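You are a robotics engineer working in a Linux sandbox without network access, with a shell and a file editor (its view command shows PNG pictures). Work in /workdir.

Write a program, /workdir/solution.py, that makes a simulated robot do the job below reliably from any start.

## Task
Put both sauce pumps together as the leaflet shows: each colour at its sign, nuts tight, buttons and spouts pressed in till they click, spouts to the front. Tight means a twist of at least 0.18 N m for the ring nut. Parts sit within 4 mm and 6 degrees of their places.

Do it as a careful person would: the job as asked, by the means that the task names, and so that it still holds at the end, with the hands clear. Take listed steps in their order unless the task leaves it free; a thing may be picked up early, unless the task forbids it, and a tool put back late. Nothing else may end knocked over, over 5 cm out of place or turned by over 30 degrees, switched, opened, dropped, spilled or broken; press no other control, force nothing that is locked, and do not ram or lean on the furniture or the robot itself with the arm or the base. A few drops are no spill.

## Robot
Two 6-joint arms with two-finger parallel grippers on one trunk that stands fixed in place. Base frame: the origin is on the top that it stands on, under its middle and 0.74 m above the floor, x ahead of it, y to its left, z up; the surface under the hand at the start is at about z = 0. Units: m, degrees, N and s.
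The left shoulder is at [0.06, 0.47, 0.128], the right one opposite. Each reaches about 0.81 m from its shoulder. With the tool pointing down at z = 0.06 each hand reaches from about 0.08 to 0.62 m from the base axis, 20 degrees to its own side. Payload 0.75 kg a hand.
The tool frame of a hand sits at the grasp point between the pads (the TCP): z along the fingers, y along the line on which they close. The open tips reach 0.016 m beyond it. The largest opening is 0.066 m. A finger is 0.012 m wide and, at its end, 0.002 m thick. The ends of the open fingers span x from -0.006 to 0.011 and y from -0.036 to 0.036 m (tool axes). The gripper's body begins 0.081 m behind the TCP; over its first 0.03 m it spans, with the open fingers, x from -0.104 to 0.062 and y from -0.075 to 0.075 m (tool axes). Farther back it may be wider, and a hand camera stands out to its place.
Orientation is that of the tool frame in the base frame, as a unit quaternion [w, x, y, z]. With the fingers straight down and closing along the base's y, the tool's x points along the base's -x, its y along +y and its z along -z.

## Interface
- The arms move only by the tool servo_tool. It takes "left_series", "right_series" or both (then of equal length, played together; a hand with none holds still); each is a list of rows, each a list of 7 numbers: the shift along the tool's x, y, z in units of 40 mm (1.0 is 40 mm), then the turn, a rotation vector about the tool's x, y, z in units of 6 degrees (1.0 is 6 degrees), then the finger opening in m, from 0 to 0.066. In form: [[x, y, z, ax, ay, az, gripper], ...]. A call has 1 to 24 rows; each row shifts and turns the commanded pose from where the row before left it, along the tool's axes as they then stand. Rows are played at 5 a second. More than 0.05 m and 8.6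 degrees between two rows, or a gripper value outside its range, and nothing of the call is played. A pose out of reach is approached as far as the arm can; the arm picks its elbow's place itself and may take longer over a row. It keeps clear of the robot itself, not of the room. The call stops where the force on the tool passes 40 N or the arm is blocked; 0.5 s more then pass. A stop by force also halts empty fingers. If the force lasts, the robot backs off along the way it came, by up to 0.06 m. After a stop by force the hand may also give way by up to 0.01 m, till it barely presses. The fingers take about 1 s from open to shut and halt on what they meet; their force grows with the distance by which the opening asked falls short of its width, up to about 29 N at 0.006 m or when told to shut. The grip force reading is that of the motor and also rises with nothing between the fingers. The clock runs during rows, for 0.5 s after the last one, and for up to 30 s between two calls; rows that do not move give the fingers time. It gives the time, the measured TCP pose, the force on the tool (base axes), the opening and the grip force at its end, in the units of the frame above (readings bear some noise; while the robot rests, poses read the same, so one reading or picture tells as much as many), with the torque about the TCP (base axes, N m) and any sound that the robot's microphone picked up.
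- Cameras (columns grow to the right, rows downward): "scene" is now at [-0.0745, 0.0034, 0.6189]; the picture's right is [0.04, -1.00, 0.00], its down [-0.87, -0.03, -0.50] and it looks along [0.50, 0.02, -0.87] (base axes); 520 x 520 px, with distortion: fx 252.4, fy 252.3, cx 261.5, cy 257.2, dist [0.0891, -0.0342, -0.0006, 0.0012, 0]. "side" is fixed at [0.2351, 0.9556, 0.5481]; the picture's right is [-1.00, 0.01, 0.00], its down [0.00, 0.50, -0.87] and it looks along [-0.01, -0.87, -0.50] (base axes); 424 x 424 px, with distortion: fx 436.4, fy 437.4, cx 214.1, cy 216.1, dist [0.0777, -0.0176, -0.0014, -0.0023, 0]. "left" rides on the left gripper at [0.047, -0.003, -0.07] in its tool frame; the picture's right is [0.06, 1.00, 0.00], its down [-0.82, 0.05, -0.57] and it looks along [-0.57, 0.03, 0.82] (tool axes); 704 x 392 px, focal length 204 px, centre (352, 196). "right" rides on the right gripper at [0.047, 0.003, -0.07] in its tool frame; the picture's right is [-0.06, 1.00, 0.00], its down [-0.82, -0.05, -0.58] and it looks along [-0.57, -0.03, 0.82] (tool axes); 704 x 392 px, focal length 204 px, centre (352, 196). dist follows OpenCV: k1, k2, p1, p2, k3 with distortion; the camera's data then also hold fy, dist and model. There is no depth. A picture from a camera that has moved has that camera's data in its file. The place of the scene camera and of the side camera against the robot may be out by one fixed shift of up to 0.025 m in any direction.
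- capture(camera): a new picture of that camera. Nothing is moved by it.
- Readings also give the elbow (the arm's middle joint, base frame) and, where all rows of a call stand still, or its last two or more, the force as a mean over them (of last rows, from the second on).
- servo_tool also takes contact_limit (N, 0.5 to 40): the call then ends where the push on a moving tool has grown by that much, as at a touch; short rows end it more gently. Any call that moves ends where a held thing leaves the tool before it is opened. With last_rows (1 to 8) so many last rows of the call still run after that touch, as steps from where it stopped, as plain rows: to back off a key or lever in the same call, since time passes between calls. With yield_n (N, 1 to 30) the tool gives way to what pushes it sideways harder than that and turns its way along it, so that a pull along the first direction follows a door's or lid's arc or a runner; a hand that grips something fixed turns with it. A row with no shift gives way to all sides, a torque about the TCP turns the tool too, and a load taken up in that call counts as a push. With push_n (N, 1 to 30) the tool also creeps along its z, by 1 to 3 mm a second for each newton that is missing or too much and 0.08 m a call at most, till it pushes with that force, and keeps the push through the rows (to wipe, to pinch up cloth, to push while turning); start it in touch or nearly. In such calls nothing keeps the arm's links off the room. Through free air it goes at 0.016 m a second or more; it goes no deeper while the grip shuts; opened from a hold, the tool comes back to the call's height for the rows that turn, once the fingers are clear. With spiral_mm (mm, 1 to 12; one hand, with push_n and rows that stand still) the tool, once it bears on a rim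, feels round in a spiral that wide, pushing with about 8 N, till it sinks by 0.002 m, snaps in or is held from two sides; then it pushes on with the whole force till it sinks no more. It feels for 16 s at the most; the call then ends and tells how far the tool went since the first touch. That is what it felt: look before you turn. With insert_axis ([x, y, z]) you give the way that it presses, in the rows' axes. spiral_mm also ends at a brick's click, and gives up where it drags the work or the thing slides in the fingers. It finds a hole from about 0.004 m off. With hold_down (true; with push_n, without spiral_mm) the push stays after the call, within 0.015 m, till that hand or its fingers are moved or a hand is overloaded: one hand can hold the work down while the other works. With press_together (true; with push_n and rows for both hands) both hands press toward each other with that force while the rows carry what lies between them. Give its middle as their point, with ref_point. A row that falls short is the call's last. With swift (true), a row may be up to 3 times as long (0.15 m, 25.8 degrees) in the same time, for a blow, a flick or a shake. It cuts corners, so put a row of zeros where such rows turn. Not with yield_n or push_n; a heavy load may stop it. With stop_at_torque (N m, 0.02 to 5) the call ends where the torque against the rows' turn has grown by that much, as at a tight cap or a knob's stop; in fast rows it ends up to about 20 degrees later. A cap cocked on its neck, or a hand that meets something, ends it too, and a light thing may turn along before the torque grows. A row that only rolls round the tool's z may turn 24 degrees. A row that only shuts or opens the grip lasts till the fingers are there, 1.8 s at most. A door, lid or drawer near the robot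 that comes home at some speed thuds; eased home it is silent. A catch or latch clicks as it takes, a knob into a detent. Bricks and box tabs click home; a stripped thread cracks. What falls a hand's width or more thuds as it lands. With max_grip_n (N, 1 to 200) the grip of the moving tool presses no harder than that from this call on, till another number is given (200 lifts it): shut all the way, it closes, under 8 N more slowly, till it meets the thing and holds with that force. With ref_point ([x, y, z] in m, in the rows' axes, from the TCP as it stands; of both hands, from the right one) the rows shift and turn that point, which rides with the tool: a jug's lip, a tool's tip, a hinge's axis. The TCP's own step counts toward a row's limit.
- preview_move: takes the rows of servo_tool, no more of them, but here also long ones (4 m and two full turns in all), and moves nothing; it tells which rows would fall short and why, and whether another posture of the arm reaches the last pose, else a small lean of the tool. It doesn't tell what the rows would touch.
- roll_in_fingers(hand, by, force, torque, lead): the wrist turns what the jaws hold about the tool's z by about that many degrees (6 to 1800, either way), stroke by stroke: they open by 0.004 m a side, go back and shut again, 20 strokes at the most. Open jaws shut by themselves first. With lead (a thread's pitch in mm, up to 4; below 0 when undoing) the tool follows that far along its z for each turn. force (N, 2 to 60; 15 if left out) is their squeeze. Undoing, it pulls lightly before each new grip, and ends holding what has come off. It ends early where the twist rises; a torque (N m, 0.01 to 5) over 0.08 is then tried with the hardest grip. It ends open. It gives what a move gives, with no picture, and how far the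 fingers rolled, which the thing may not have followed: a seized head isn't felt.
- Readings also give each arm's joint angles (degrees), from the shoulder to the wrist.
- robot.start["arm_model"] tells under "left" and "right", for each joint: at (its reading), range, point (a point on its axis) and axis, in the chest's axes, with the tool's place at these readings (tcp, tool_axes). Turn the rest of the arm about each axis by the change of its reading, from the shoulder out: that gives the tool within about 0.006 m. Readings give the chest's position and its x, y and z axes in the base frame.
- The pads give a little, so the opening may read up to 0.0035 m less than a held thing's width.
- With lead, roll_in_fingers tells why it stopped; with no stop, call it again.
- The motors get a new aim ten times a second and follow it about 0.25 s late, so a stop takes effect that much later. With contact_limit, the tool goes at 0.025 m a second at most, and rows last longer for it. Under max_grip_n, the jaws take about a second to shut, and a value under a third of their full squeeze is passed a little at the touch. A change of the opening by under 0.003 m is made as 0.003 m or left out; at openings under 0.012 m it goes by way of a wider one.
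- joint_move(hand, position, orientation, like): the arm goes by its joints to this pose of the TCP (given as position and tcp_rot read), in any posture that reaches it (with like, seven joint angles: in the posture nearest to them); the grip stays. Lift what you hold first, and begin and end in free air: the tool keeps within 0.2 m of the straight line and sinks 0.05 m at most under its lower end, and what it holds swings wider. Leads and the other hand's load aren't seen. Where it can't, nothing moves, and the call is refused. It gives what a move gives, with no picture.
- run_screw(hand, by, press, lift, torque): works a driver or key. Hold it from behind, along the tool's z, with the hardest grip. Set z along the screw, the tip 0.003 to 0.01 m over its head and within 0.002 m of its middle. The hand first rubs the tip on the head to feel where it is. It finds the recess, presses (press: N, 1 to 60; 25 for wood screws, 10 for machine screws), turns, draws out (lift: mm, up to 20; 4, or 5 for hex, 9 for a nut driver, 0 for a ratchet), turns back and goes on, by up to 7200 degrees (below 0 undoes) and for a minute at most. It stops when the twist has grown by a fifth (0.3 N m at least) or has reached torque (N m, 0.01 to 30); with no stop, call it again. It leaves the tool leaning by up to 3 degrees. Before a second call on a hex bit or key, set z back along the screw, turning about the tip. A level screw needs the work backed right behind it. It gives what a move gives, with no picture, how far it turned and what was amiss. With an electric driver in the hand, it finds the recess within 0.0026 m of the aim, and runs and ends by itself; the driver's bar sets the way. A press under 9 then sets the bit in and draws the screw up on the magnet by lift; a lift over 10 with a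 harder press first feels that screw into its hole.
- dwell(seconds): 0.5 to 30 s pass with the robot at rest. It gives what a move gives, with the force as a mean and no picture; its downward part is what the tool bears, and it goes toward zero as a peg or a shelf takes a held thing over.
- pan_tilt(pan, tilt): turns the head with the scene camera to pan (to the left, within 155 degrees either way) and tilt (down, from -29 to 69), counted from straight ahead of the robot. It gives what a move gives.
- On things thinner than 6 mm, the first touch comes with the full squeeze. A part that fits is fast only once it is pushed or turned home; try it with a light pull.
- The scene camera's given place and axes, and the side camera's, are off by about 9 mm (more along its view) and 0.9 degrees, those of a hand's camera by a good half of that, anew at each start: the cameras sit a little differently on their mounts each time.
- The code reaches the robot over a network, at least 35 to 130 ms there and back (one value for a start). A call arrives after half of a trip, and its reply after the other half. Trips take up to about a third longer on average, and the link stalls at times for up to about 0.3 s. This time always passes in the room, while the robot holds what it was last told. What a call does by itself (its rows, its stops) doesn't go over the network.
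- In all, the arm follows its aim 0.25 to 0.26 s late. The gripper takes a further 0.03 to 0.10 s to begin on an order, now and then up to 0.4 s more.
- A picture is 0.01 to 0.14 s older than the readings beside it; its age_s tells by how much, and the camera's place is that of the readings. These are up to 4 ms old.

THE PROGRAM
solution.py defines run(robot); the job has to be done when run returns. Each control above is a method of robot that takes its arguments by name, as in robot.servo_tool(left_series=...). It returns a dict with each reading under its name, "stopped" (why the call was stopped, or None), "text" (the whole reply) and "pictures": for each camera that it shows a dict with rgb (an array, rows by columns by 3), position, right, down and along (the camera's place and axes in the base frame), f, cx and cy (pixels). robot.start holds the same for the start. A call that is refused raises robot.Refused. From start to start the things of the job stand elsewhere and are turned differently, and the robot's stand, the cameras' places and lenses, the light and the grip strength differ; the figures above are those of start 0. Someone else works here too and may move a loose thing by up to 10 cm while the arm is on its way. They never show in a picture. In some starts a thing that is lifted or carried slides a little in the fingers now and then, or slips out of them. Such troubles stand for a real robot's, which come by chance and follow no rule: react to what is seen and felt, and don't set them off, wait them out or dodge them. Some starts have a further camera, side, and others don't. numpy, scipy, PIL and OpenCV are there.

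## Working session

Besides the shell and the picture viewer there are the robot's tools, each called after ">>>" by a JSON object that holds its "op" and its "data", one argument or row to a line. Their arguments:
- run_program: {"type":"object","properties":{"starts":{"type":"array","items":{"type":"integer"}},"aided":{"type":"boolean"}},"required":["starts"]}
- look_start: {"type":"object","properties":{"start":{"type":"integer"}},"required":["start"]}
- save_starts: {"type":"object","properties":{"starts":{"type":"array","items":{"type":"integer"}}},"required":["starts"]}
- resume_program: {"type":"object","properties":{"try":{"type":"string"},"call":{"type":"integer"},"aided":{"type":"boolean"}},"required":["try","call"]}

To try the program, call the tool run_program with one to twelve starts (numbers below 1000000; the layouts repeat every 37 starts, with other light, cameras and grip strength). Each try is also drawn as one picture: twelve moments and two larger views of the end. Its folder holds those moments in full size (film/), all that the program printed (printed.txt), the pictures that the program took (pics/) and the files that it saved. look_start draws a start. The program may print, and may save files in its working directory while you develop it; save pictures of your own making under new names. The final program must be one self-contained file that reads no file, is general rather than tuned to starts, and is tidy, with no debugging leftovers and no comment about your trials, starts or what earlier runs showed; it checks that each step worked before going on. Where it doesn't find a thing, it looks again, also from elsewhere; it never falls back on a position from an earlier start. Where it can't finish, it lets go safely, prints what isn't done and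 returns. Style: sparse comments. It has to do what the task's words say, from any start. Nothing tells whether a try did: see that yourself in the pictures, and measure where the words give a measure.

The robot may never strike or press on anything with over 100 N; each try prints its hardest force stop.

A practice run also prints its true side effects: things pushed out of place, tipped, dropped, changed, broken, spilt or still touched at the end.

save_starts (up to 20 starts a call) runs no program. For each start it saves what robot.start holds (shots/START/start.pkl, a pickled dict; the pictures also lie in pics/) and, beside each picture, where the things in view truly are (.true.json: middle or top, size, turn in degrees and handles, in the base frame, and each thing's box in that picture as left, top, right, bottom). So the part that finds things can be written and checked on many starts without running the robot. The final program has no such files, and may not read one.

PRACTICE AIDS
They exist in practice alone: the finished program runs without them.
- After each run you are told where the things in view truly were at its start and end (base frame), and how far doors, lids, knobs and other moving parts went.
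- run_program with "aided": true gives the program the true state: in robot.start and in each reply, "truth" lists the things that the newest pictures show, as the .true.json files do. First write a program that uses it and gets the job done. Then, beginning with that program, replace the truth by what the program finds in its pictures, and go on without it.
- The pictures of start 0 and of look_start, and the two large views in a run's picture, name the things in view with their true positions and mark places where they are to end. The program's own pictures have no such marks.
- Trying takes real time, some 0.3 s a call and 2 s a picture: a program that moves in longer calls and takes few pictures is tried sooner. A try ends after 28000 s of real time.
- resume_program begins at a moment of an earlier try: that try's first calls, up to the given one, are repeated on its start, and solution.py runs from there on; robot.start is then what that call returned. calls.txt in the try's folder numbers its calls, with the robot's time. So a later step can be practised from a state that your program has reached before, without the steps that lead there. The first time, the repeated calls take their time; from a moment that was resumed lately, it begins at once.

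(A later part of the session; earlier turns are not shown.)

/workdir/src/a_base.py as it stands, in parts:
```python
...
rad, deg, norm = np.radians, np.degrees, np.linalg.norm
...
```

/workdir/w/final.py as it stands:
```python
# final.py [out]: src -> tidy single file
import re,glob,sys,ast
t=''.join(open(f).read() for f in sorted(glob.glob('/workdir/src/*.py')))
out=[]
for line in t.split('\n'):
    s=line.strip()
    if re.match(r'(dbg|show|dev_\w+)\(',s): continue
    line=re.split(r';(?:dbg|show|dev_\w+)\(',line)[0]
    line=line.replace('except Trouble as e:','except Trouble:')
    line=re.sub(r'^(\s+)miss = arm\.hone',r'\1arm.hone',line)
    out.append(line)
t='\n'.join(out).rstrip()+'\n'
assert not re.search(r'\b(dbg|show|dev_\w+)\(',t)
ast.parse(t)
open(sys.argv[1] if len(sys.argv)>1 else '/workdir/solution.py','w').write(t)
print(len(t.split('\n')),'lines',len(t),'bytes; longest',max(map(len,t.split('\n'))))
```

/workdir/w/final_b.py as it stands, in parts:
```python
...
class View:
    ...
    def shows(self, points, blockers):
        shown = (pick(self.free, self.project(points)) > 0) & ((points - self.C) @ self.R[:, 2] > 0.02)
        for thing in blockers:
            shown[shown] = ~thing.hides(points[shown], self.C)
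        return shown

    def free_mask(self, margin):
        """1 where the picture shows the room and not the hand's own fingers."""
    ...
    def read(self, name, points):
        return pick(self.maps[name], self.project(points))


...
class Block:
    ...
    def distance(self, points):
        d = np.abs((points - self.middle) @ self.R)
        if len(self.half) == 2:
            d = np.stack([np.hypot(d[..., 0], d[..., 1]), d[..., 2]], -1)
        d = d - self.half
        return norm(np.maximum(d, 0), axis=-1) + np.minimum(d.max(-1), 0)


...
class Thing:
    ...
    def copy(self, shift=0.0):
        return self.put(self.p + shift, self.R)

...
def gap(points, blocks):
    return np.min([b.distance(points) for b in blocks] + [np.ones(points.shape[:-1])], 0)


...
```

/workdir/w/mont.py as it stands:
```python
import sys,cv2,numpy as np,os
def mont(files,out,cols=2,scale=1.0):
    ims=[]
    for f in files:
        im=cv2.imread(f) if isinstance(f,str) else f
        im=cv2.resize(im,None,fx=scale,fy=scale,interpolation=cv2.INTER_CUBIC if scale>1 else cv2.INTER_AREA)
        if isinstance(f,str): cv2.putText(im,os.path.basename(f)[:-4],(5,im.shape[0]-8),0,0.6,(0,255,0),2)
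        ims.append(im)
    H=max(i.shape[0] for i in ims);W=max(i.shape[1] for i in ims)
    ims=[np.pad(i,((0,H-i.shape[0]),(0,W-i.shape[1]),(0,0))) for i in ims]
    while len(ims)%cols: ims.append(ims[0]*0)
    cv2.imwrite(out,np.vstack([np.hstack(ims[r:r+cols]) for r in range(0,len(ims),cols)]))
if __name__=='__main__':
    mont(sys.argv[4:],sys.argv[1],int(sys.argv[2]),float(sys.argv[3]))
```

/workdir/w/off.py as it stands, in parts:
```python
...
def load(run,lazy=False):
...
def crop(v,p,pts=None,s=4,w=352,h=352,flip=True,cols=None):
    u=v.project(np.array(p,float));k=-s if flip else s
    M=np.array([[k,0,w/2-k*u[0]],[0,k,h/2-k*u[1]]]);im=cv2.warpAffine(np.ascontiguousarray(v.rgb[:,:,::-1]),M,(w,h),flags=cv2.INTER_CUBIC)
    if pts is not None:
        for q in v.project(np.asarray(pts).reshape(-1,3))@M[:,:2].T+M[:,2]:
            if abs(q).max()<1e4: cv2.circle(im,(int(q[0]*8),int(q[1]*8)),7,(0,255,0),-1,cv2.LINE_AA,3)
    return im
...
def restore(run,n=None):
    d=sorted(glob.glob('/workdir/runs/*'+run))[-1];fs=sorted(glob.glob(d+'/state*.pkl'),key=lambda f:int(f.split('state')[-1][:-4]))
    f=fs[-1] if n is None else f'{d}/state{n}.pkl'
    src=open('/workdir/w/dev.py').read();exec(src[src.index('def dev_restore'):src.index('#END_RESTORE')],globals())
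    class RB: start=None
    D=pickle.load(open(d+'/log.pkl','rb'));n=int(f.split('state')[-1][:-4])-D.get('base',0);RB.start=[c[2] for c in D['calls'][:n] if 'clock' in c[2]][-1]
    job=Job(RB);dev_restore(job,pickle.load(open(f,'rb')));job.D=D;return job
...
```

```bash
cd /workdir; awk '/FORCED/{f=1} f' runs/048_start136/dbg.txt | cut -c1-170 | head -70; cat w/sh.sh
```

```text
[177] FORCED DROP spring [ 0.34 -0.01  0.22]
[178]   EXTRA {'heard': 'thud'}
[179] TROUBLE forced 
[264] SEEK spring [ 0.58 -0.21  0.02] 2 ['spring']
[271] SEEK spring [ 0.29 -0.18  0.15] 3 ['spring']
[279] SEEK spring [ 0.23 -0.47  0.02] 3 ['spring']
[289] SEEK None [0.48 0.52 0.02] 3 ['spring']
[289] LOOKED 34 {} but73 but74 plu61 plu62 nut63 nut49 spo47 spo39 spr48 spr25(t90 [345. 600.  11.] ERR -136,593,-5 t90/90)
[289] STEP spring red 4.3 [0.5, 0.5, 4.3, 4.3]
[289] take left spring tilt 47 [0.35 0.6  0.01] lying
[291]   relocate spring [-1.5  -3.25  0.  ] score 0.04
[291] TROUBLE the spring is not where it was 
[373] SEEK spring [ 0.23 -0.47  0.02] 3 ['spring']
[382] SEEK spring [0.23 0.1  0.03] 3 ['spring']
[389] SEEK spring [ 0.59 -0.22  0.02] 2 ['spring']
[397] SEEK None [ 0.32 -0.52  0.02] 3 ['spring']
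[406] SEEK None [0.48 0.52 0.02] 3 ['spring']
[406] LOOKED 32 {} but71 but73 plu60 plu64 nut58 nut57 spo46 spo42 spr50 spr28(t89 [348. 585.  10.] ERR -133,577,-5 t89/90)
[406] STEP spring red 4.4 [0.5, 0.5, 4.4, 4.4]
[406] take left spring tilt 46 [0.35 0.58 0.01] lying
[408]   relocate spring [1.49 0.98 0.01] score 0.04
[408] TROUBLE the spring is not where it was 
[492] SEEK spring [0.23 0.12 0.02] 3 ['spring']
[501] SEEK spring [ 0.23 -0.47  0.02] 3 ['spring']
[507] SEEK spring [ 0.58 -0.22  0.02] 2 ['spring']
[515] SEEK None [ 0.32 -0.52  0.02] 3 ['spring']
[524] SEEK None [0.48 0.52 0.02] 3 ['spring']
[524] LOOKED 33 {} but73 but71 plu60 plu64 nut59 nut56 spo48 spo43 spr48 spr26(t91 [346. 594.   3.] ERR -135,587,-12 t91/90)
[524] DETOUR? inf 10.7
[524] STEP spring red 10.7 [0.5, 0.5, inf, inf]
[524] take left spring tilt 2 [0.35 0.59 0.  ] lying
[526]   relocate spring [-1.32  1.81  0.  ] score 0.04
[526] TROUBLE the spring is not where it was 
[609] SEEK spring [ 0.23 -0.47  0.02] 3 ['spring']
[617] SEEK spring [0.23 0.12 0.02] 3 ['spring']
[617] LOOKED 33 {} but69 but74 plu59 plu63 nut60 nut56 spo47 spo44 spr44 spr18
[617] STEP spring red 0.7 [0.5, 0.5, 0.7, 0.7]
[617] take right spring tilt 10 [0.29 0.01 0.13] 
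[622]   relocate spring [13.36  1.57 -0.  ] score 0.08
[622] TROUBLE the spring is not where it was 
[707] SEEK spring [ 0.23 -0.47  0.02] 3 ['spring']
[716] SEEK spring [0.23 0.12 0.02] 3 ['spring']
[716] LOOKED 33 {} but71 but74 plu61 plu63 nut63 nut54 spo48 spo41 spr45 spr20
[716] STEP spring red 0.7 [0.5, 0.5, 0.7, 0.7]
[716] take right spring tilt 7 [0.29 0.01 0.13] 
[720]   relocate spring [8.44 6.15 0.  ] score 0.08
[722]   check spring [1.5 1.5 0. ] score -0.00
[727]   miss [-0.53 -0.38  1.57] width 0.0 ERR -220,-2,135 t0/90
[728] TROUBLE the fingers have missed the spring 
[812] SEEK spring [ 0.23 -0.47  0.02] 3 ['spring']
[820] SEEK spring [ 0.3  -0.56  0.02] 3 ['spring']
[829] SEEK spring [0.41 0.67 0.02] 3 ['spring']
[829] LOOKED 33 {} but72 but74 plu59 plu63 nut59 nut58 spo45 spo41 spr43 spr21(t90 [556. 634.   9.] ERR 32,606,-6 t90/90)
[829] STEP spring red 4.5 [0.5, 0.5, 4.5, 4.6]
[829] take left spring tilt 46 [0.56 0.63 0.01] lying
[832]   relocate spring [ 22.97 -17.37   0.02] score 0.07
[832] TROUBLE the spring is not where it was 
[908] LOOKED 33 {} but73 but73 plu60 plu63 nut59 nut55 spo48 spo41 spr48 spr32(t91 [233. 235.   2.] ERR -274,249,-14 t91/90)
[908] DETOUR? inf inf
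[908] STEP spring red inf [0.5, 0.5, inf, inf]
[908] TROUBLE there is no way to bring the spring 
[911] DONE 1939.6 [('spring', 'red'), ('spring', 'yellow'), ('plunger', 'red'), ('plunger', 'yellow'), ('nut', 'red'), ('nut', 'yellow'), ('twist', 'red'), ('twist', 'yel
[911] MEM 412 CPU 887
#!/bin/bash
# sh.sh run first last [cols] -> w/a.png
cd /workdir; python3 - "$@" <<'X'
import sys,glob,cv2;sys.path.insert(0,'w');from mont import mont
a=sys.argv[1:];F=[]
for spec in a:
    r,rng=spec.split(':');d=sorted(glob.glob('runs/*'+r))[-1];fs=sorted(glob.glob(d+'/**/show*.jpg',recursive=True))
    for p in rng.split(','):
        i,j=(p.split('-')*2)[:2];F+=fs[int(i):int(j)+1]
mont([cv2.imread(f) for f in F],'w/a.png',min(4,len(F)),1)
X
```

```bash
cd /workdir; export OMP_NUM_THREADS=1; cat > w/t58.py <<'X'
exec(open('/workdir/w/off.py').read())
D,V=load('048_start136',lazy=True)
job=restore('048_start136');room=job.room
p=np.array([0.503,0.011,0.016])
print('gaps fixed',[round(float(b.distance(p))*1000) for b in room.fixed],'cloth',gap(p[None],room.cloth))
ims=[]
for k,v in enumerate(V):
    if 70<k<175:
        v.rgb=cv2.imread(v.file)[:,:,::-1].copy();v.free=v.free_mask(2)
        if v.shows(p[None],[room.stand])[0]: ims.append((norm(v.C-p),k))
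ims.sort();print(ims[:8])
mont([crop(V[k],p,s=3,w=300,h=300) for _,k in ims[:8]],'w/a.png',4,1)
X
python3 w/t58.py
```

```text
gaps fixed [19, 181, 791, 223, -26, 443, 478, 523, 563, 539, 579] cloth [0.04]
[(np.float64(0.3543799392239577), 96), (np.float64(0.35661188448082676), 146), (np.float64(0.3637616776699922), 147), (np.float64(0.3691535773934575), 109), (np.float64(0.37478448229789196), 97), (np.float64(0.3752982684393158), 156), (np.float64(0.3764284581165992), 80), (np.float64(0.3819405882360364), 173)]
```

View /workdir/w/a.png

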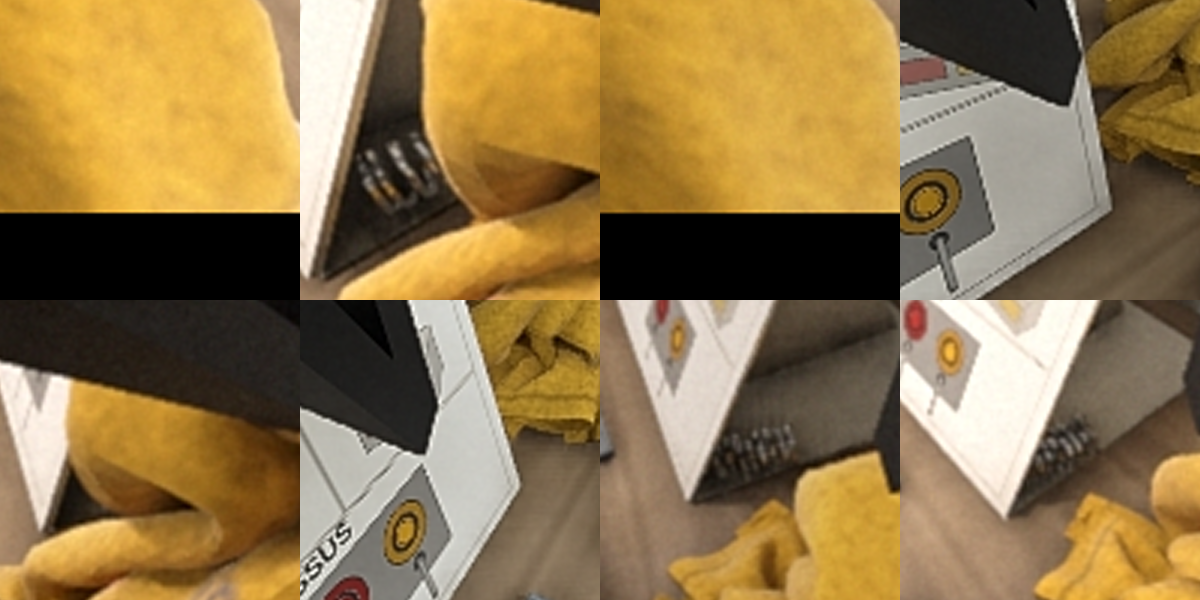

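```bash
cd /workdir; python3 w/final.py; cp solution.py w/final_c.py; python3 -m pyflakes solution.py 2>&1 | head; python3 - <<'X'
import ast,re,collections
t=open('/workdir/solution.py').read();T=ast.parse(t)
names=[n.name for n in ast.walk(T) if isinstance(n,(ast.FunctionDef,ast.ClassDef))]+[x.id for n in T.body if isinstance(n,ast.Assign) for tg in n.targets for x in ast.walk(tg) if isinstance(x,ast.Name)]
print([n for n in set(names) if len(re.findall(r'\b'+n+r'\b',t))<2])
# unused locals
for f in ast.walk(T):
    if isinstance(f,ast.FunctionDef):
        st={x.id for x in ast.walk(f) if isinstance(x,ast.Name) and isinstance(x.ctx,ast.Store)}|{a.arg for a in f.args.args};ld={x.id for x in ast.walk(f) if isinstance(x,ast.Name) and isinstance(x.ctx,ast.Load)}
        u=st-ld-{'_','self'}
        if u: print(f.name,u)
print(collections.Counter(min(len(l)//10*10,140) for l in t.split('\n') if len(l)>=120))
print(re.findall(r'truth|open\(|pickle|start \d|trial',t))
X
```

```text
2096 lines 105649 bytes; longest 137
python3.13: No module named pyflakes
['run']
Counter({120: 37, 130: 11})
[]
```

>>> {"op": "run_program", "data": {
  "starts": [210,211,212,214,216,217,218],
  "aided": false
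}}

```text
start 210: the program ran to its end; ended at 1372 s after 699 calls; force stops 0; side effects: none; picture: runs/049_start210/film.png
truly, at the start (base frame, m): sauce stand middle [0.297, -0.107, 0.071], turned -88.0 degrees; pump barrel middle [0.293, 0.163, 0.054], turned -70.0 degrees; valve ball middle [0.197, 0.095, 0.016], turned 13.0 degrees; pump spring middle [0.376, 0.148, 0.033], turned 7.0 degrees; red plunger middle [0.323, -0.467, 0.04], turned 45.0 degrees; pump barrel middle [0.381, -0.357, 0.054], turned -99.0 degrees; valve ball middle [0.336, -0.242, 0.008], turned 164.0 degrees; pump spring middle [0.351, -0.412, 0.033], turned -102.0 degrees; yellow plunger middle [0.338, 0.259, 0.04], turned -171.0 degrees; ring nut middle [0.211, 0.255, 0.022], turned 9.0 degrees; red pump button middle [0.237, 0.165, 0.022], turned -86.0 degrees; spout middle [0.337, 0.086, 0.044], turned -86.0 degrees; ring nut middle [0.255, -0.351, 0.022], turned -99.0 degrees; yellow pump button middle [0.243, -0.427, 0.022], turned -99.0 degrees; spout middle [0.323, -0.526, 0.044], turned -99.0 degrees; grey parts tray middle [0.292, 0.171, 0.015], turned -86.0 degrees
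truly, at the end (base frame, m): sauce stand middle [0.297, -0.106, 0.071], turned -88.0 degrees; pump barrel middle [0.31, -0.046, 0.107], turned -77.0 degrees; valve ball middle [0.314, -0.166, 0.073], turned -129.0 degrees; pump spring middle [0.31, -0.047, 0.096], turned 13.0 degrees; red plunger middle [0.311, -0.046, 0.153], turned 65.0 degrees; pump barrel middle [0.314, -0.166, 0.107], turned -70.0 degrees; pump spring middle [0.313, -0.166, 0.096], turned -84.0 degrees; yellow plunger middle [0.313, -0.166, 0.153], turned -126.0 degrees; ring nut middle [0.31, -0.046, 0.143], turned 36.0 degrees; red pump button middle [0.311, -0.046, 0.188], turned -79.0 degrees; spout middle [0.218, -0.048, 0.162], turned -89.0 degrees; ring nut middle [0.314, -0.166, 0.143], turned -123.0 degrees; yellow pump button middle [0.313, -0.166, 0.188], turned -91.0 degrees; spout middle [0.222, -0.17, 0.162], turned -87.0 degrees; purple parts tray middle [0.298, -0.433, 0.015], turned -99.0 degrees; grey parts tray middle [0.292, 0.171, 0.015], turned -86.0 degrees
Trying again: the nut is not where it was
Both pumps are put together.

start 211: the program ran to its end; ended at 1265 s after 670 calls; force stops 0; side effects: none; picture: runs/049_start211/film.png
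truly, at the start (base frame, m): sauce stand middle [0.265, -0.036, 0.071], turned 32.0 degrees; pump barrel middle [0.379, 0.352, 0.054], turned 0.0 degrees; valve ball middle [0.208, 0.333, 0.008], turned 91.0 degrees; pump spring middle [0.372, 0.242, 0.033], turned -140.0 degrees; red plunger middle [0.207, -0.431, 0.032], turned 169.0 degrees; pump barrel middle [0.426, -0.327, 0.054], turned -84.0 degrees; valve ball middle [0.232, -0.368, 0.019], turned 131.0 degrees; pump spring middle [0.207, -0.386, 0.025], turned 172.0 degrees; yellow plunger middle [0.156, 0.243, 0.01], turned 111.0 degrees; ring nut middle [0.291, 0.345, 0.022], turned -92.0 degrees; red pump button middle [0.289, 0.268, 0.022], turned -92.0 degrees; spout middle [0.381, 0.18, 0.044], turned -92.0 degrees; ring nut middle [0.293, -0.256, 0.022], turned -90.0 degrees; yellow pump button middle [0.293, -0.333, 0.022], turned -90.0 degrees; spout middle [0.387, -0.419, 0.044], turned -90.0 degrees; purple parts tray middle [0.348, -0.331, 0.015], turned -90.0 degrees
truly, at the end (base frame, m): sauce stand middle [0.265, -0.036, 0.071], turned 32.0 degrees; pump barrel middle [0.307, 0.009, 0.107], turned -40.0 degrees; valve ball middle [0.307, 0.009, 0.073], turned 30.0 degrees; pump spring middle [0.307, 0.01, 0.096], turned -137.0 degrees; red plunger middle [0.206, -0.055, 0.153], turned -65.0 degrees; pump barrel middle [0.206, -0.055, 0.107], turned -33.0 degrees; valve ball middle [0.206, -0.055, 0.073], turned 155.0 degrees; pump spring middle [0.206, -0.055, 0.096], turned -93.0 degrees; yellow plunger middle [0.308, 0.009, 0.153], turned -166.0 degrees; ring nut middle [0.308, 0.009, 0.143], turned -79.0 degrees; red pump button middle [0.206, -0.055, 0.188], turned -129.0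 degrees; spout middle [0.357, -0.069, 0.162], turned 32.0 degrees; ring nut middle [0.206, -0.055, 0.143], turned -102.0 degrees; yellow pump button middle [0.308, 0.009, 0.188], turned -120.0 degrees; spout middle [0.256, -0.133, 0.162], turned 32.0 degrees; purple parts tray middle [0.348, -0.331, 0.015], turned -90.0 degrees
Trying again: the yellow button is not where it was
Both pumps are put together.

start 212: the program ran to its end; ended at 1236 s after 666 calls; force stops 0; side effects: none; picture: runs/049_start212/film.png
truly, at the start (base frame, m): sauce stand middle [0.228, 0.117, 0.071], turned 8.0 degrees; pump barrel middle [0.402, 0.457, 0.054], turned -63.0 degrees; valve ball middle [0.183, 0.309, 0.019], turned -168.0 degrees; pump spring middle [0.361, 0.403, 0.033], turned 19.0 degrees; red plunger middle [0.304, -0.255, 0.04], turned 177.0 degrees; pump barrel middle [0.399, -0.178, 0.054], turned 36.0 degrees; valve ball middle [0.165, -0.263, 0.016], turned -151.0 degrees; pump spring middle [0.326, -0.189, 0.033], turned -134.0 degrees; yellow plunger middle [0.312, 0.365, 0.04], turned 136.0 degrees; ring nut middle [0.249, 0.438, 0.022], turned -90.0 degrees; red pump button middle [0.23, 0.357, 0.022], turned 119.0 degrees; spout middle [0.343, 0.275, 0.044], turned -90.0 degrees; ring nut middle [0.254, -0.123, 0.022], turned -104.0 degrees; yellow pump button middle [0.236, -0.215, 0.022], turned -78.0 degrees; spout middle [0.308, -0.303, 0.044], turned -104.0 degrees; grey parts tray middle [0.303, 0.363, 0.015], turned -90.0 degrees
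truly, at the end (base frame, m): sauce stand middle [0.228, 0.117, 0.071], turned 8.0 degrees; pump barrel middle [0.285, 0.14, 0.107], turned -110.0 degrees; valve ball middle [0.285, 0.14, 0.073], turned 47.0 degrees; pump spring middle [0.286, 0.14, 0.096], turned -39.0 degrees; red plunger middle [0.166, 0.123, 0.153], turned -23.0 degrees; pump barrel middle [0.167, 0.123, 0.107], turned 64.0 degrees; valve ball middle [0.167, 0.123, 0.073], turned -166.0 degrees; pump spring middle [0.166, 0.123, 0.096], turned 179.0 degrees; yellow plunger middle [0.285, 0.14, 0.153], turned 99.0 degrees; ring nut middle [0.167, 0.123, 0.143], turned -122.0 degrees; red pump button middle [0.166, 0.123, 0.188], turned 74.0 degrees; spout middle [0.298, 0.049, 0.162], turned 8.0 degrees; ring nut middle [0.286, 0.14, 0.143], turned -107.0 degrees; yellow pump button middle [0.285, 0.14, 0.188], turned 28.0 degrees; spout middle [0.18, 0.032, 0.162], turned 8.0 degrees; grey parts tray middle [0.303, 0.363, 0.015], turned -90.0 degrees
Trying again: the spring is not where it was
Both pumps are put together.

start 214: the program ran to its end; ended at 1108 s after 574 calls; force stops 0; side effects: none; picture: runs/049_start214/film.png
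truly, at the start (base frame, m): sauce stand middle [0.231, 0.035, 0.071], turned 8.0 degrees; pump barrel middle [0.387, 0.379, 0.054], turned -134.0 degrees; valve ball middle [0.371, 0.28, 0.016], turned -46.0 degrees; pump spring middle [0.445, 0.262, 0.033], turned 32.0 degrees; red plunger middle [0.205, -0.152, 0.032], turned 87.0 degrees; pump barrel middle [0.369, -0.205, 0.054], turned 5.0 degrees; valve ball middle [0.433, -0.39, 0.008], turned -143.0 degrees; pump spring middle [0.444, -0.216, 0.033], turned 70.0 degrees; yellow plunger middle [0.244, 0.382, 0.041], turned 84.0 degrees; ring nut middle [0.299, 0.342, 0.022], turned 90.0 degrees; red pump button middle [0.293, 0.282, 0.022], turned -90.0 degrees; spout middle [0.387, 0.197, 0.044], turned -90.0 degrees; ring nut middle [0.298, -0.191, 0.022], turned -86.0 degrees; yellow pump button middle [0.304, -0.268, 0.022], turned -86.0 degrees; spout middle [0.405, -0.347, 0.044], turned -86.0 degrees; grey parts tray middle [0.348, 0.285, 0.015], turned -90.0 degrees
truly, at the end (base frame, m): sauce stand middle [0.231, 0.035, 0.071], turned 8.0 degrees; pump barrel middle [0.289, 0.058, 0.107], turned -171.0 degrees; valve ball middle [0.289, 0.058, 0.073], turned -157.0 degrees; pump spring middle [0.29, 0.059, 0.096], turned 43.0 degrees; pump barrel middle [0.17, 0.041, 0.107], turned 58.0 degrees; pump spring middle [0.17, 0.041, 0.096], turned 118.0 degrees; yellow plunger middle [0.289, 0.058, 0.153], turned 44.0 degrees; ring nut middle [0.289, 0.059, 0.143], turned 80.0 degrees; red pump button middle [0.17, 0.041, 0.188], turned -120.0 degrees; spout middle [0.184, -0.05, 0.162], turned 9.0 degrees; ring nut middle [0.17, 0.041, 0.143], turned -45.0 degrees; yellow pump button middle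 [0.289, 0.058, 0.188], turned -71.0 degrees; spout middle [0.302, -0.033, 0.162], turned 8.0 degrees; grey parts tray middle [0.348, 0.285, 0.015], turned -90.0 degrees; purple parts tray middle [0.359, -0.262, 0.015], turned -86.0 degrees; sauce pump leaflet middle [0.605, 0.403, 0.133], turned -93.0 degrees
Both pumps are put together.

start 216: the program ran to its end; ended at 1513 s after 801 calls; force stops 0; side effects: none; picture: runs/049_start216/film.png
truly, at the start (base frame, m): sauce stand middle [0.233, -0.14, 0.071], turned -165.0 degrees; pump barrel middle [0.385, 0.3, 0.046], turned 66.0 degrees; valve ball middle [0.205, 0.174, 0.008], turned -149.0 degrees; pump spring middle [0.257, 0.026, 0.025], turned -14.0 degrees; red plunger middle [0.522, -0.524, 0.01], turned -106.0 degrees; pump barrel middle [0.354, -0.357, 0.054], turned 1.0 degrees; valve ball middle [0.221, -0.441, 0.016], turned 112.0 degrees; pump spring middle [0.347, -0.453, 0.033], turned -176.0 degrees; yellow plunger middle [0.353, 0.143, 0.04], turned 161.0 degrees; ring nut middle [0.285, 0.235, 0.022], turned -90.0 degrees; red pump button middle [0.285, 0.158, 0.022], turned -90.0 degrees; spout middle [0.379, 0.072, 0.044], turned -90.0 degrees; ring nut middle [0.268, -0.374, 0.022], turned -88.0 degrees; yellow pump button middle [0.27, -0.451, 0.022], turned -88.0 degrees; spout middle [0.367, -0.535, 0.044], turned -88.0 degrees; purple parts tray middle [0.325, -0.448, 0.015], turned -88.0 degrees
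truly, at the end (base frame, m): sauce stand middle [0.233, -0.14, 0.071], turned -165.0 degrees; pump barrel middle [0.179, -0.169, 0.107], turned -41.0 degrees; pump spring middle [0.179, -0.168, 0.096], turned -31.0 degrees; red plunger middle [0.295, -0.139, 0.153], turned -110.0 degrees; pump barrel middle [0.295, -0.139, 0.107], turned -151.0 degrees; pump spring middle [0.295, -0.14, 0.096], turned -105.0 degrees; yellow plunger middle [0.178, -0.169, 0.153], turned 176.0 degrees; ring nut middle [0.179, -0.17, 0.143], turned -85.0 degrees; red pump button middle [0.295, -0.139, 0.188], turned -88.0 degrees; spout middle [0.155, -0.081, 0.162], turned -165.0 degrees; ring nut middle [0.295, -0.139, 0.143], turned -92.0 degrees; yellow pump button middle [0.178, -0.169, 0.188], turned -28.0 degrees; spout middle [0.271, -0.05, 0.162], turned -165.0 degrees; purple parts tray middle [0.325, -0.448, 0.015], turned -89.0 degrees; grey parts tray middle [0.34, 0.16, 0.015], turned -90.0 degrees; sauce pump leaflet middle [0.582, 0.247, 0.133], turned -93.0 degrees
Trying again: the arm was stopped on its way
Trying again: the barrel is not where it was
Both pumps are put together.

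start 217: the program ran to its end; ended at 1088 s after 588 calls; force stops 0; side effects: none; picture: runs/049_start217/film.png
truly, at the start (base frame, m): sauce stand middle [0.314, -0.029, 0.071], turned -99.0 degrees; pump barrel middle [0.412, 0.382, 0.054], turned -86.0 degrees; valve ball middle [0.438, 0.283, 0.016], turned 91.0 degrees; pump spring middle [0.364, 0.274, 0.033], turned 152.0 degrees; red plunger middle [0.384, -0.37, 0.04], turned 104.0 degrees; pump barrel middle [0.454, -0.324, 0.054], turned -143.0 degrees; valve ball middle [0.224, -0.396, 0.008], turned -132.0 degrees; pump spring middle [0.301, -0.426, 0.033], turned -75.0 degrees; yellow plunger middle [0.206, 0.273, 0.032], turned -128.0 degrees; ring nut middle [0.289, 0.359, 0.022], turned -86.0 degrees; red pump button middle [0.295, 0.283, 0.022], turned -86.0 degrees; spout middle [0.395, 0.204, 0.044], turned -86.0 degrees; ring nut middle [0.308, -0.249, 0.022], turned -92.0 degrees; yellow pump button middle [0.306, -0.326, 0.022], turned -92.0 degrees; spout middle [0.397, -0.415, 0.043], turned -92.0 degrees; yellow t-shirt middle [0.568, -0.033, 0.038], its own corners (two of the hem, then the upper outer ends) [[0.653, -0.044, 0.002], [0.563, -0.06, 0.002], [0.55, 0.067, 0.001], [0.625, -0.108, 0.002]], the middle of its top edge [0.479, 0.028, 0.001], 17% lying open
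truly, at the end (base frame, m): sauce stand middle [0.314, -0.029, 0.071], turned -99.0 degrees; pump barrel middle [0.337, 0.028, 0.107], turned -127.0 degrees; valve ball middle [0.337, 0.028, 0.073], turned 31.0 degrees; pump spring middle [0.337, 0.028, 0.096], turned 140.0 degrees; red plunger middle [0.338, 0.028, 0.153], turned -122.0 degrees; pump barrel middle [0.32, -0.091, 0.107], turned -113.0 degrees; pump spring middle [0.319, -0.091, 0.096], turned -21.0 degrees; yellow plunger middle [0.32, -0.092, 0.153], turned 125.0 degrees; ring nut middle [0.338, 0.028, 0.143], turned 156.0 degrees; red pump button middle [0.338, 0.028, 0.188], turned -78.0 degrees; spout middle [0.247, 0.041, 0.162], turned -98.0 degrees; ring nut middle [0.32, -0.091, 0.143], turned 3.0 degrees; yellow pump button middle [0.32, -0.092, 0.188], turned -85.0 degrees; spout middle [0.229, -0.076, 0.162], turned -100.0 degrees; purple parts tray middle [0.361, -0.326, 0.015], turned -92.0 degrees; grey parts tray middle [0.349, 0.289, 0.015], turned -86.0 degrees
Both pumps are put together.

start 218: the program ran to its end; ended at 1474 s after 773 calls; force stops 0; side effects: none; picture: runs/049_start218/film.png
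truly, at the start (base frame, m): sauce stand middle [0.246, -0.031, 0.071], turned -15.0 degrees; pump barrel middle [0.302, 0.267, 0.054], turned -33.0 degrees; valve ball middle [0.414, 0.234, 0.008], turned 40.0 degrees; pump spring middle [0.233, 0.183, 0.033], turned 37.0 degrees; red plunger middle [0.351, -0.387, 0.04], turned -86.0 degrees; pump barrel middle [0.29, -0.292, 0.054], turned 179.0 degrees; valve ball middle [0.391, -0.244, 0.019], turned 7.0 degrees; pump spring middle [0.278, -0.376, 0.033], turned 23.0 degrees; yellow plunger middle [0.374, 0.293, 0.04], turned -74.0 degrees; ring nut middle [0.238, 0.33, 0.022], turned -94.0 degrees; red pump button middle [0.232, 0.253, 0.022], turned -94.0 degrees; spout middle [0.32, 0.16, 0.044], turned -94.0 degrees; ring nut middle [0.219, -0.289, 0.022], turned -86.0 degrees; yellow pump button middle [0.207, -0.383, 0.022], turned -37.0 degrees; spout middle [0.325, -0.445, 0.044], turned -86.0 degrees; grey parts tray middle [0.287, 0.251, 0.015], turned -94.0 degrees
truly, at the end (base frame, m): sauce stand middle [0.246, -0.031, 0.071], turned -15.0 degrees; pump barrel middle [0.192, -0.001, 0.107], turned -123.0 degrees; pump spring middle [0.191, -0.001, 0.096], turned 55.0 degrees; red plunger middle [0.191, -0.001, 0.153], turned -71.0 degrees; pump barrel middle [0.307, -0.032, 0.107], turned 164.0 degrees; pump spring middle [0.307, -0.033, 0.096], turned 73.0 degrees; yellow plunger middle [0.307, -0.033, 0.153], turned -104.0 degrees; ring nut middle [0.192, -0.001, 0.143], turned -125.0 degrees; red pump button middle [0.191, -0.001, 0.188], turned -102.0 degrees; spout middle [0.168, -0.09, 0.162], turned -14.0 degrees; ring nut middle [0.307, -0.033, 0.143], turned -111.0 degrees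; yellow pump button middle [0.307, -0.033, 0.188], turned 90.0 degrees; spout middle [0.283, -0.121, 0.162], turned -16.0 degrees; purple parts tray middle [0.279, -0.36, 0.015], turned -86.0 degrees; grey parts tray middle [0.287, 0.251, 0.015], turned -94.0 degrees; sauce pump leaflet middle [0.559, 0.305, 0.133], turned -90.0 degrees
Trying again: the spring is not where it was
Trying again: the nut is not where it was
Both pumps are put together.
```

```bash
cd /workdir; awk '{printf "%s:%s:%s ", $1,$2,substr($4,1,1)}' runs/049_start216/calls.txt | cut -c700-3200; echo; ls runs/049_start216/pics | grep png | tr '\n' ' ' | sed 's/.png//g; s/_left/L/g; s/_right/R/g' | cut -c1-700
```

```text
3.0:c 72:115.6:s 73:115.6:c 74:118.2:s 75:149.0:j 76:152.1:s 77:152.2:c 78:154.2:s 79:154.2:c 80:156.8:s 81:158.2:s 82:158.2:c 83:161.2:s 84:161.3:c 85:166.7:s 86:166.8:c 87:167.7:j 88:171.0:s 89:172.5:s 90:172.5:c 91:175.4:s 92:175.4:c 93:179.5:s 94:180.6:s 95:183.2:s 96:183.2:c 97:189.2:s 98:189.9:j 99:192.7:s 100:192.8:c 101:194.9:s 102:194.9:c 103:197.6:s 104:198.3:j 105:199.7:s 106:201.0:s 107:201.1:c 108:204.1:s 109:204.1:c 110:207.9:s 111:209.6:s 112:210.4:j 113:213.6:s 114:214.3:j 115:217.1:s 116:217.1:c 117:220.1:s 118:220.1:c 119:222.1:s 120:222.1:c 121:225.5:s 122:225.5:c 123:229.1:s 124:229.1:c 125:233.1:s 126:233.2:c 127:233.9:j 128:239.3:s 129:240.2:s 130:240.3:c 131:244.1:s 132:244.1:c 133:247.1:s 134:247.1:c 135:250.5:s 136:250.5:c 137:251.3:j 138:255.2:s 139:255.3:c 140:258.3:s 141:258.3:c 142:261.3:s 143:261.3:c 144:264.3:s 145:264.3:c 146:267.5:s 147:267.5:c 148:268.3:j 149:271.3:s 150:271.3:c 151:274.1:s 152:274.1:c 153:276.8:s 154:279.6:s 155:279.6:c 156:282.6:s 157:282.6:c 158:284.6:s 159:284.6:c 160:287.4:s 161:287.5:c 162:290.6:s 163:290.7:c 164:291.5:j 165:296.8:s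 166:297.6:s 167:297.6:c 168:301.0:s 169:301.0:c 170:304.2:s 171:304.2:c 172:307.4:s 173:307.5:c 174:308.2:j 175:312.0:s 176:312.0:c 177:315.4:s 178:315.5:c 179:318.0:s 180:318.1:c 181:321.6:s 182:321.7:c 183:324.3:s 184:324.3:c 185:325.1:j 186:328.2:s 187:328.3:c 188:330.6:s 189:330.7:c 190:363.6:s 191:363.7:c 192:365.7:s 193:365.8:c 194:368.4:s 195:369.2:j 196:370.8:s 197:372.2:s 198:372.2:c 199:375.2:s 200:375.3:c 201:381.2:s 202:385.8:s 203:385.8:c 204:388.3:s 205:388.3:c 206:390.4:s 207:391.5:s 208:394.2:s 209:394.2:c 210:404.2:j 211:406.7:s 212:406.8:c 213:409.4:s 214:414.6:s 215:417.4:s 216:417.4:c 217:420.4:s 218:420.4:c 219:423.2:s 220:423.2:c 221:424.0:j 222:427.9:s 223:428.0:c 224:431.4:s 225:431.4:c 226:436.8:s 227:436.8:c 228:440.2:s 229:440.2:c 230:441.0:j 231:444.4:s 232:444.4:c 233:448.0:s 234:448.0:c 235:451.0:s 236:451.0:c 237:453.8:s 238:453.8:c 239:457.8:s 240:457.8:c 241:458.6:j 242:461.2:s 243:461.2:c 244:464.0:s 245:464.0:c 246:466.6:s 247:466.6:c 248:469.0:s 249:471.8:s 250:471.8:c 251:474.0:s 252:474.0:c 253:474.8:j 254:477.1:s 255:477.2:c 256:480.0:s 257:480.0:c 258:483.2:s 259:483.2:c 260:488.0:s 261:488.0:c 262:492.2:s 263:492.2:c 264:493.0:j 265:496.0:s 266:496.0:c 267:499.6:s 268:499.6:c 269:502.6:s 270:502.7:c 271:505.0:s 272:505.1:c 273:507.9:s 274:507.9:c 275:512.3:s 276:512.3:c 277:513.1:j 278:515.6:s 279:515.7:c 280:519.7:s 281:519.7:c 282

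000L 000R 000_scene 000_side 007L 010L 012L 014L 017L 019L 022L 024L 027L 029L 032L 034L 037L 039L 042L 044L 047L 051R 053R 056R 058R 061R 063R 066R 068R 071R 073R 076R 078R 081R 083R 086R 088R 090R 096L 098L 102L 104L 107L 111L 113L 118L 123R 125R 131R 133R 141L 143L 146L 148L 150L 152L 157L 159L 162L 164L 167L 169L 172L 174L 176L 179L 181L 185R 187R 189R 191R 193R 198R 200R 202R 205R 208R 210R 212R 214R 217R 220R 222R 225R 227R 232R 234R 238R 240R 244R 248R 252L 254L 256L 259L 262L 264L 266L 269L 271L 273L 275L 278L 281L 283L 285L 288R 290R 293R 295R 298R 300R 302R 305R 307R 309R 311R 313R 316R 319R 321R 323R 327L 329L 334L 336L 339L 344L 347L 351L 353L 355L 362L 374L 377R 379R 388R 396R 3
```

View /workdir/runs/049_start216/film.png

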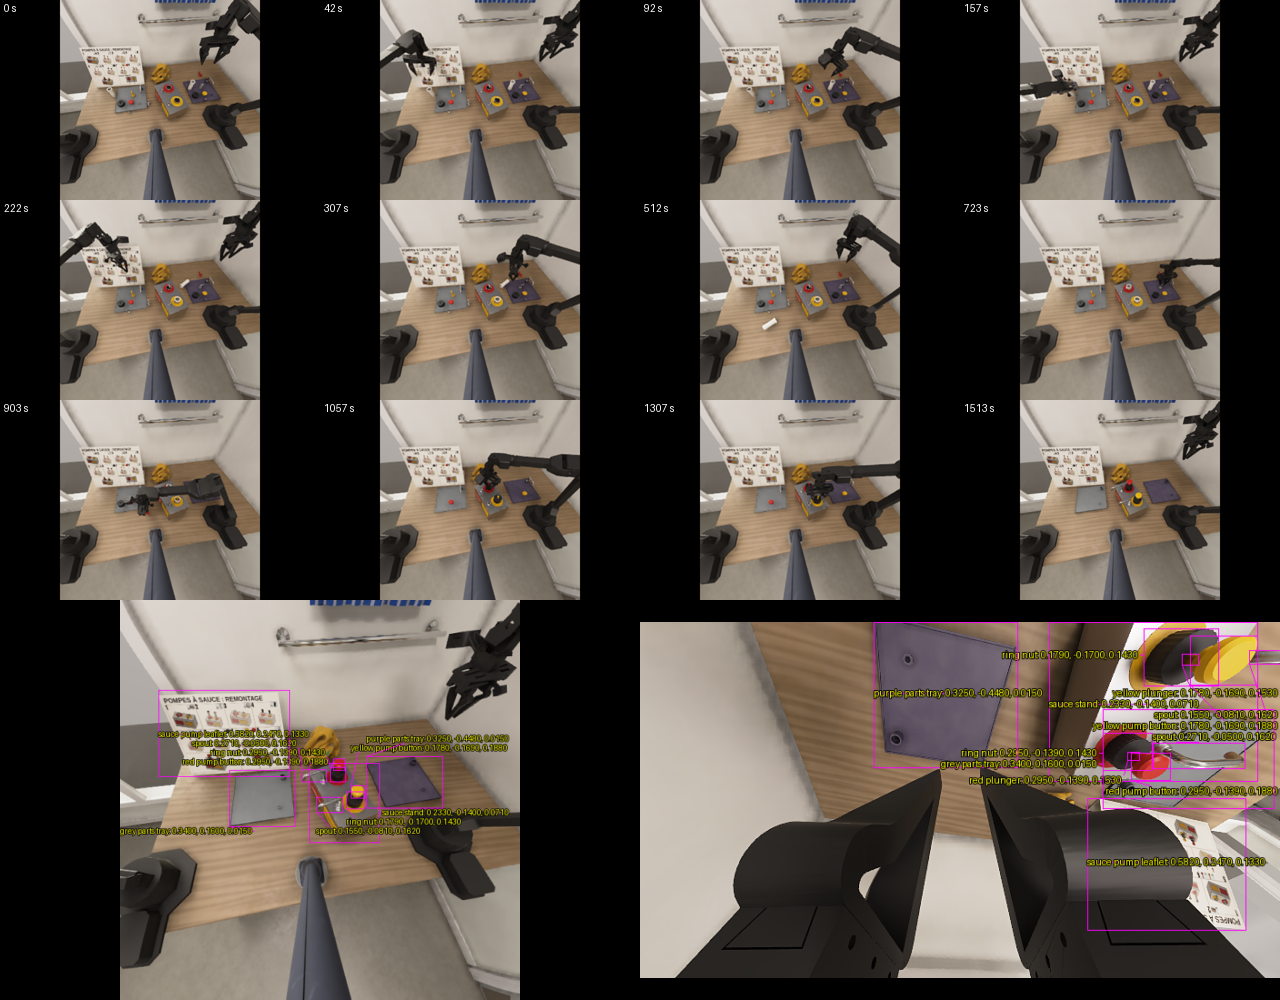

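```bash
cd /workdir; cat > w/probe.py <<'X'
def run(robot):
    s = robot.start
    print({k: s[k] for k in s if k in ('clock', 'right_position', 'right_contact_force', 'right_grip_width', 'stopped', 'heard')})
X
cp w/probe.py solution.py
```

```text
(no output)
```

>>> {"op": "resume_program", "data": {
  "try": "049_start216",
  "call": 110
}}

```text
start 216: the program ran to its end; ended at 208 s after 0 calls; force stops 0; side effects: none; picture: runs/050_start216/film.png
truly, at the start (base frame, m): sauce stand middle [0.233, -0.14, 0.071], turned -165.0 degrees; pump barrel middle [0.385, 0.3, 0.046], turned 66.0 degrees; valve ball middle [0.205, 0.174, 0.008], turned -149.0 degrees; pump spring middle [0.257, 0.026, 0.025], turned -14.0 degrees; red plunger middle [0.522, -0.524, 0.01], turned -106.0 degrees; pump barrel middle [0.354, -0.357, 0.054], turned 1.0 degrees; valve ball middle [0.221, -0.441, 0.016], turned 112.0 degrees; pump spring middle [0.347, -0.453, 0.033], turned -176.0 degrees; yellow plunger middle [0.353, 0.143, 0.04], turned 161.0 degrees; ring nut middle [0.285, 0.235, 0.022], turned -90.0 degrees; red pump button middle [0.285, 0.158, 0.022], turned -90.0 degrees; spout middle [0.379, 0.072, 0.044], turned -90.0 degrees; ring nut middle [0.268, -0.374, 0.022], turned -88.0 degrees; yellow pump button middle [0.27, -0.451, 0.022], turned -88.0 degrees; spout middle [0.367, -0.535, 0.044], turned -88.0 degrees; purple parts tray middle [0.325, -0.448, 0.015], turned -88.0 degrees
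truly, at the end (base frame, m): sauce stand middle [0.233, -0.14, 0.071], turned -165.0 degrees; pump barrel middle [0.179, -0.171, 0.107], turned -38.0 degrees; valve ball middle [0.205, 0.174, 0.008], turned -149.0 degrees; pump spring middle [0.257, 0.026, 0.025], turned -14.0 degrees; red plunger middle [0.522, -0.524, 0.01], turned -106.0 degrees; pump barrel middle [0.406, -0.323, 0.026], turned 26.0 degrees; pump spring middle [0.347, -0.453, 0.033], turned -176.0 degrees; yellow plunger middle [0.353, 0.143, 0.04], turned 161.0 degrees; ring nut middle [0.285, 0.235, 0.022], turned -90.0 degrees; red pump button middle [0.285, 0.158, 0.022], turned -90.0 degrees; spout middle [0.379, 0.072, 0.044], turned -90.0 degrees; ring nut middle [0.268, -0.374, 0.022], turned -88.0 degrees; yellow pump button middle [0.27, -0.451, 0.022], turned -88.0 degrees; spout middle [0.367, -0.535, 0.044], turned -88.0 degrees; yellow t-shirt middle [0.568, -0.133, 0.038], its own corners (two of the hem, then the upper outer ends) [[0.653, -0.144, 0.002], [0.563, -0.16, 0.002], [0.55, -0.033, 0.001], [0.625, -0.208, 0.002]], the middle of its top edge [0.479, -0.072, 0.001], 17% lying open; grey parts tray middle [0.34, 0.16, 0.015], turned -90.0 degrees
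{'stopped': 'stopped in row 13 (right hand): the held thing left the tool; the commanded pose is now the measured one', 'clock': 207.9, 'right_position': [0.2925, -0.1364, 0.2749], 'right_contact_force': [-1.3, -2.1, -3.7], 'right_grip_width': 0.0, 'heard': 'thud'}
```

```bash
cd /workdir; cp w/final_c.py solution.py
```

```text
(no output)
```

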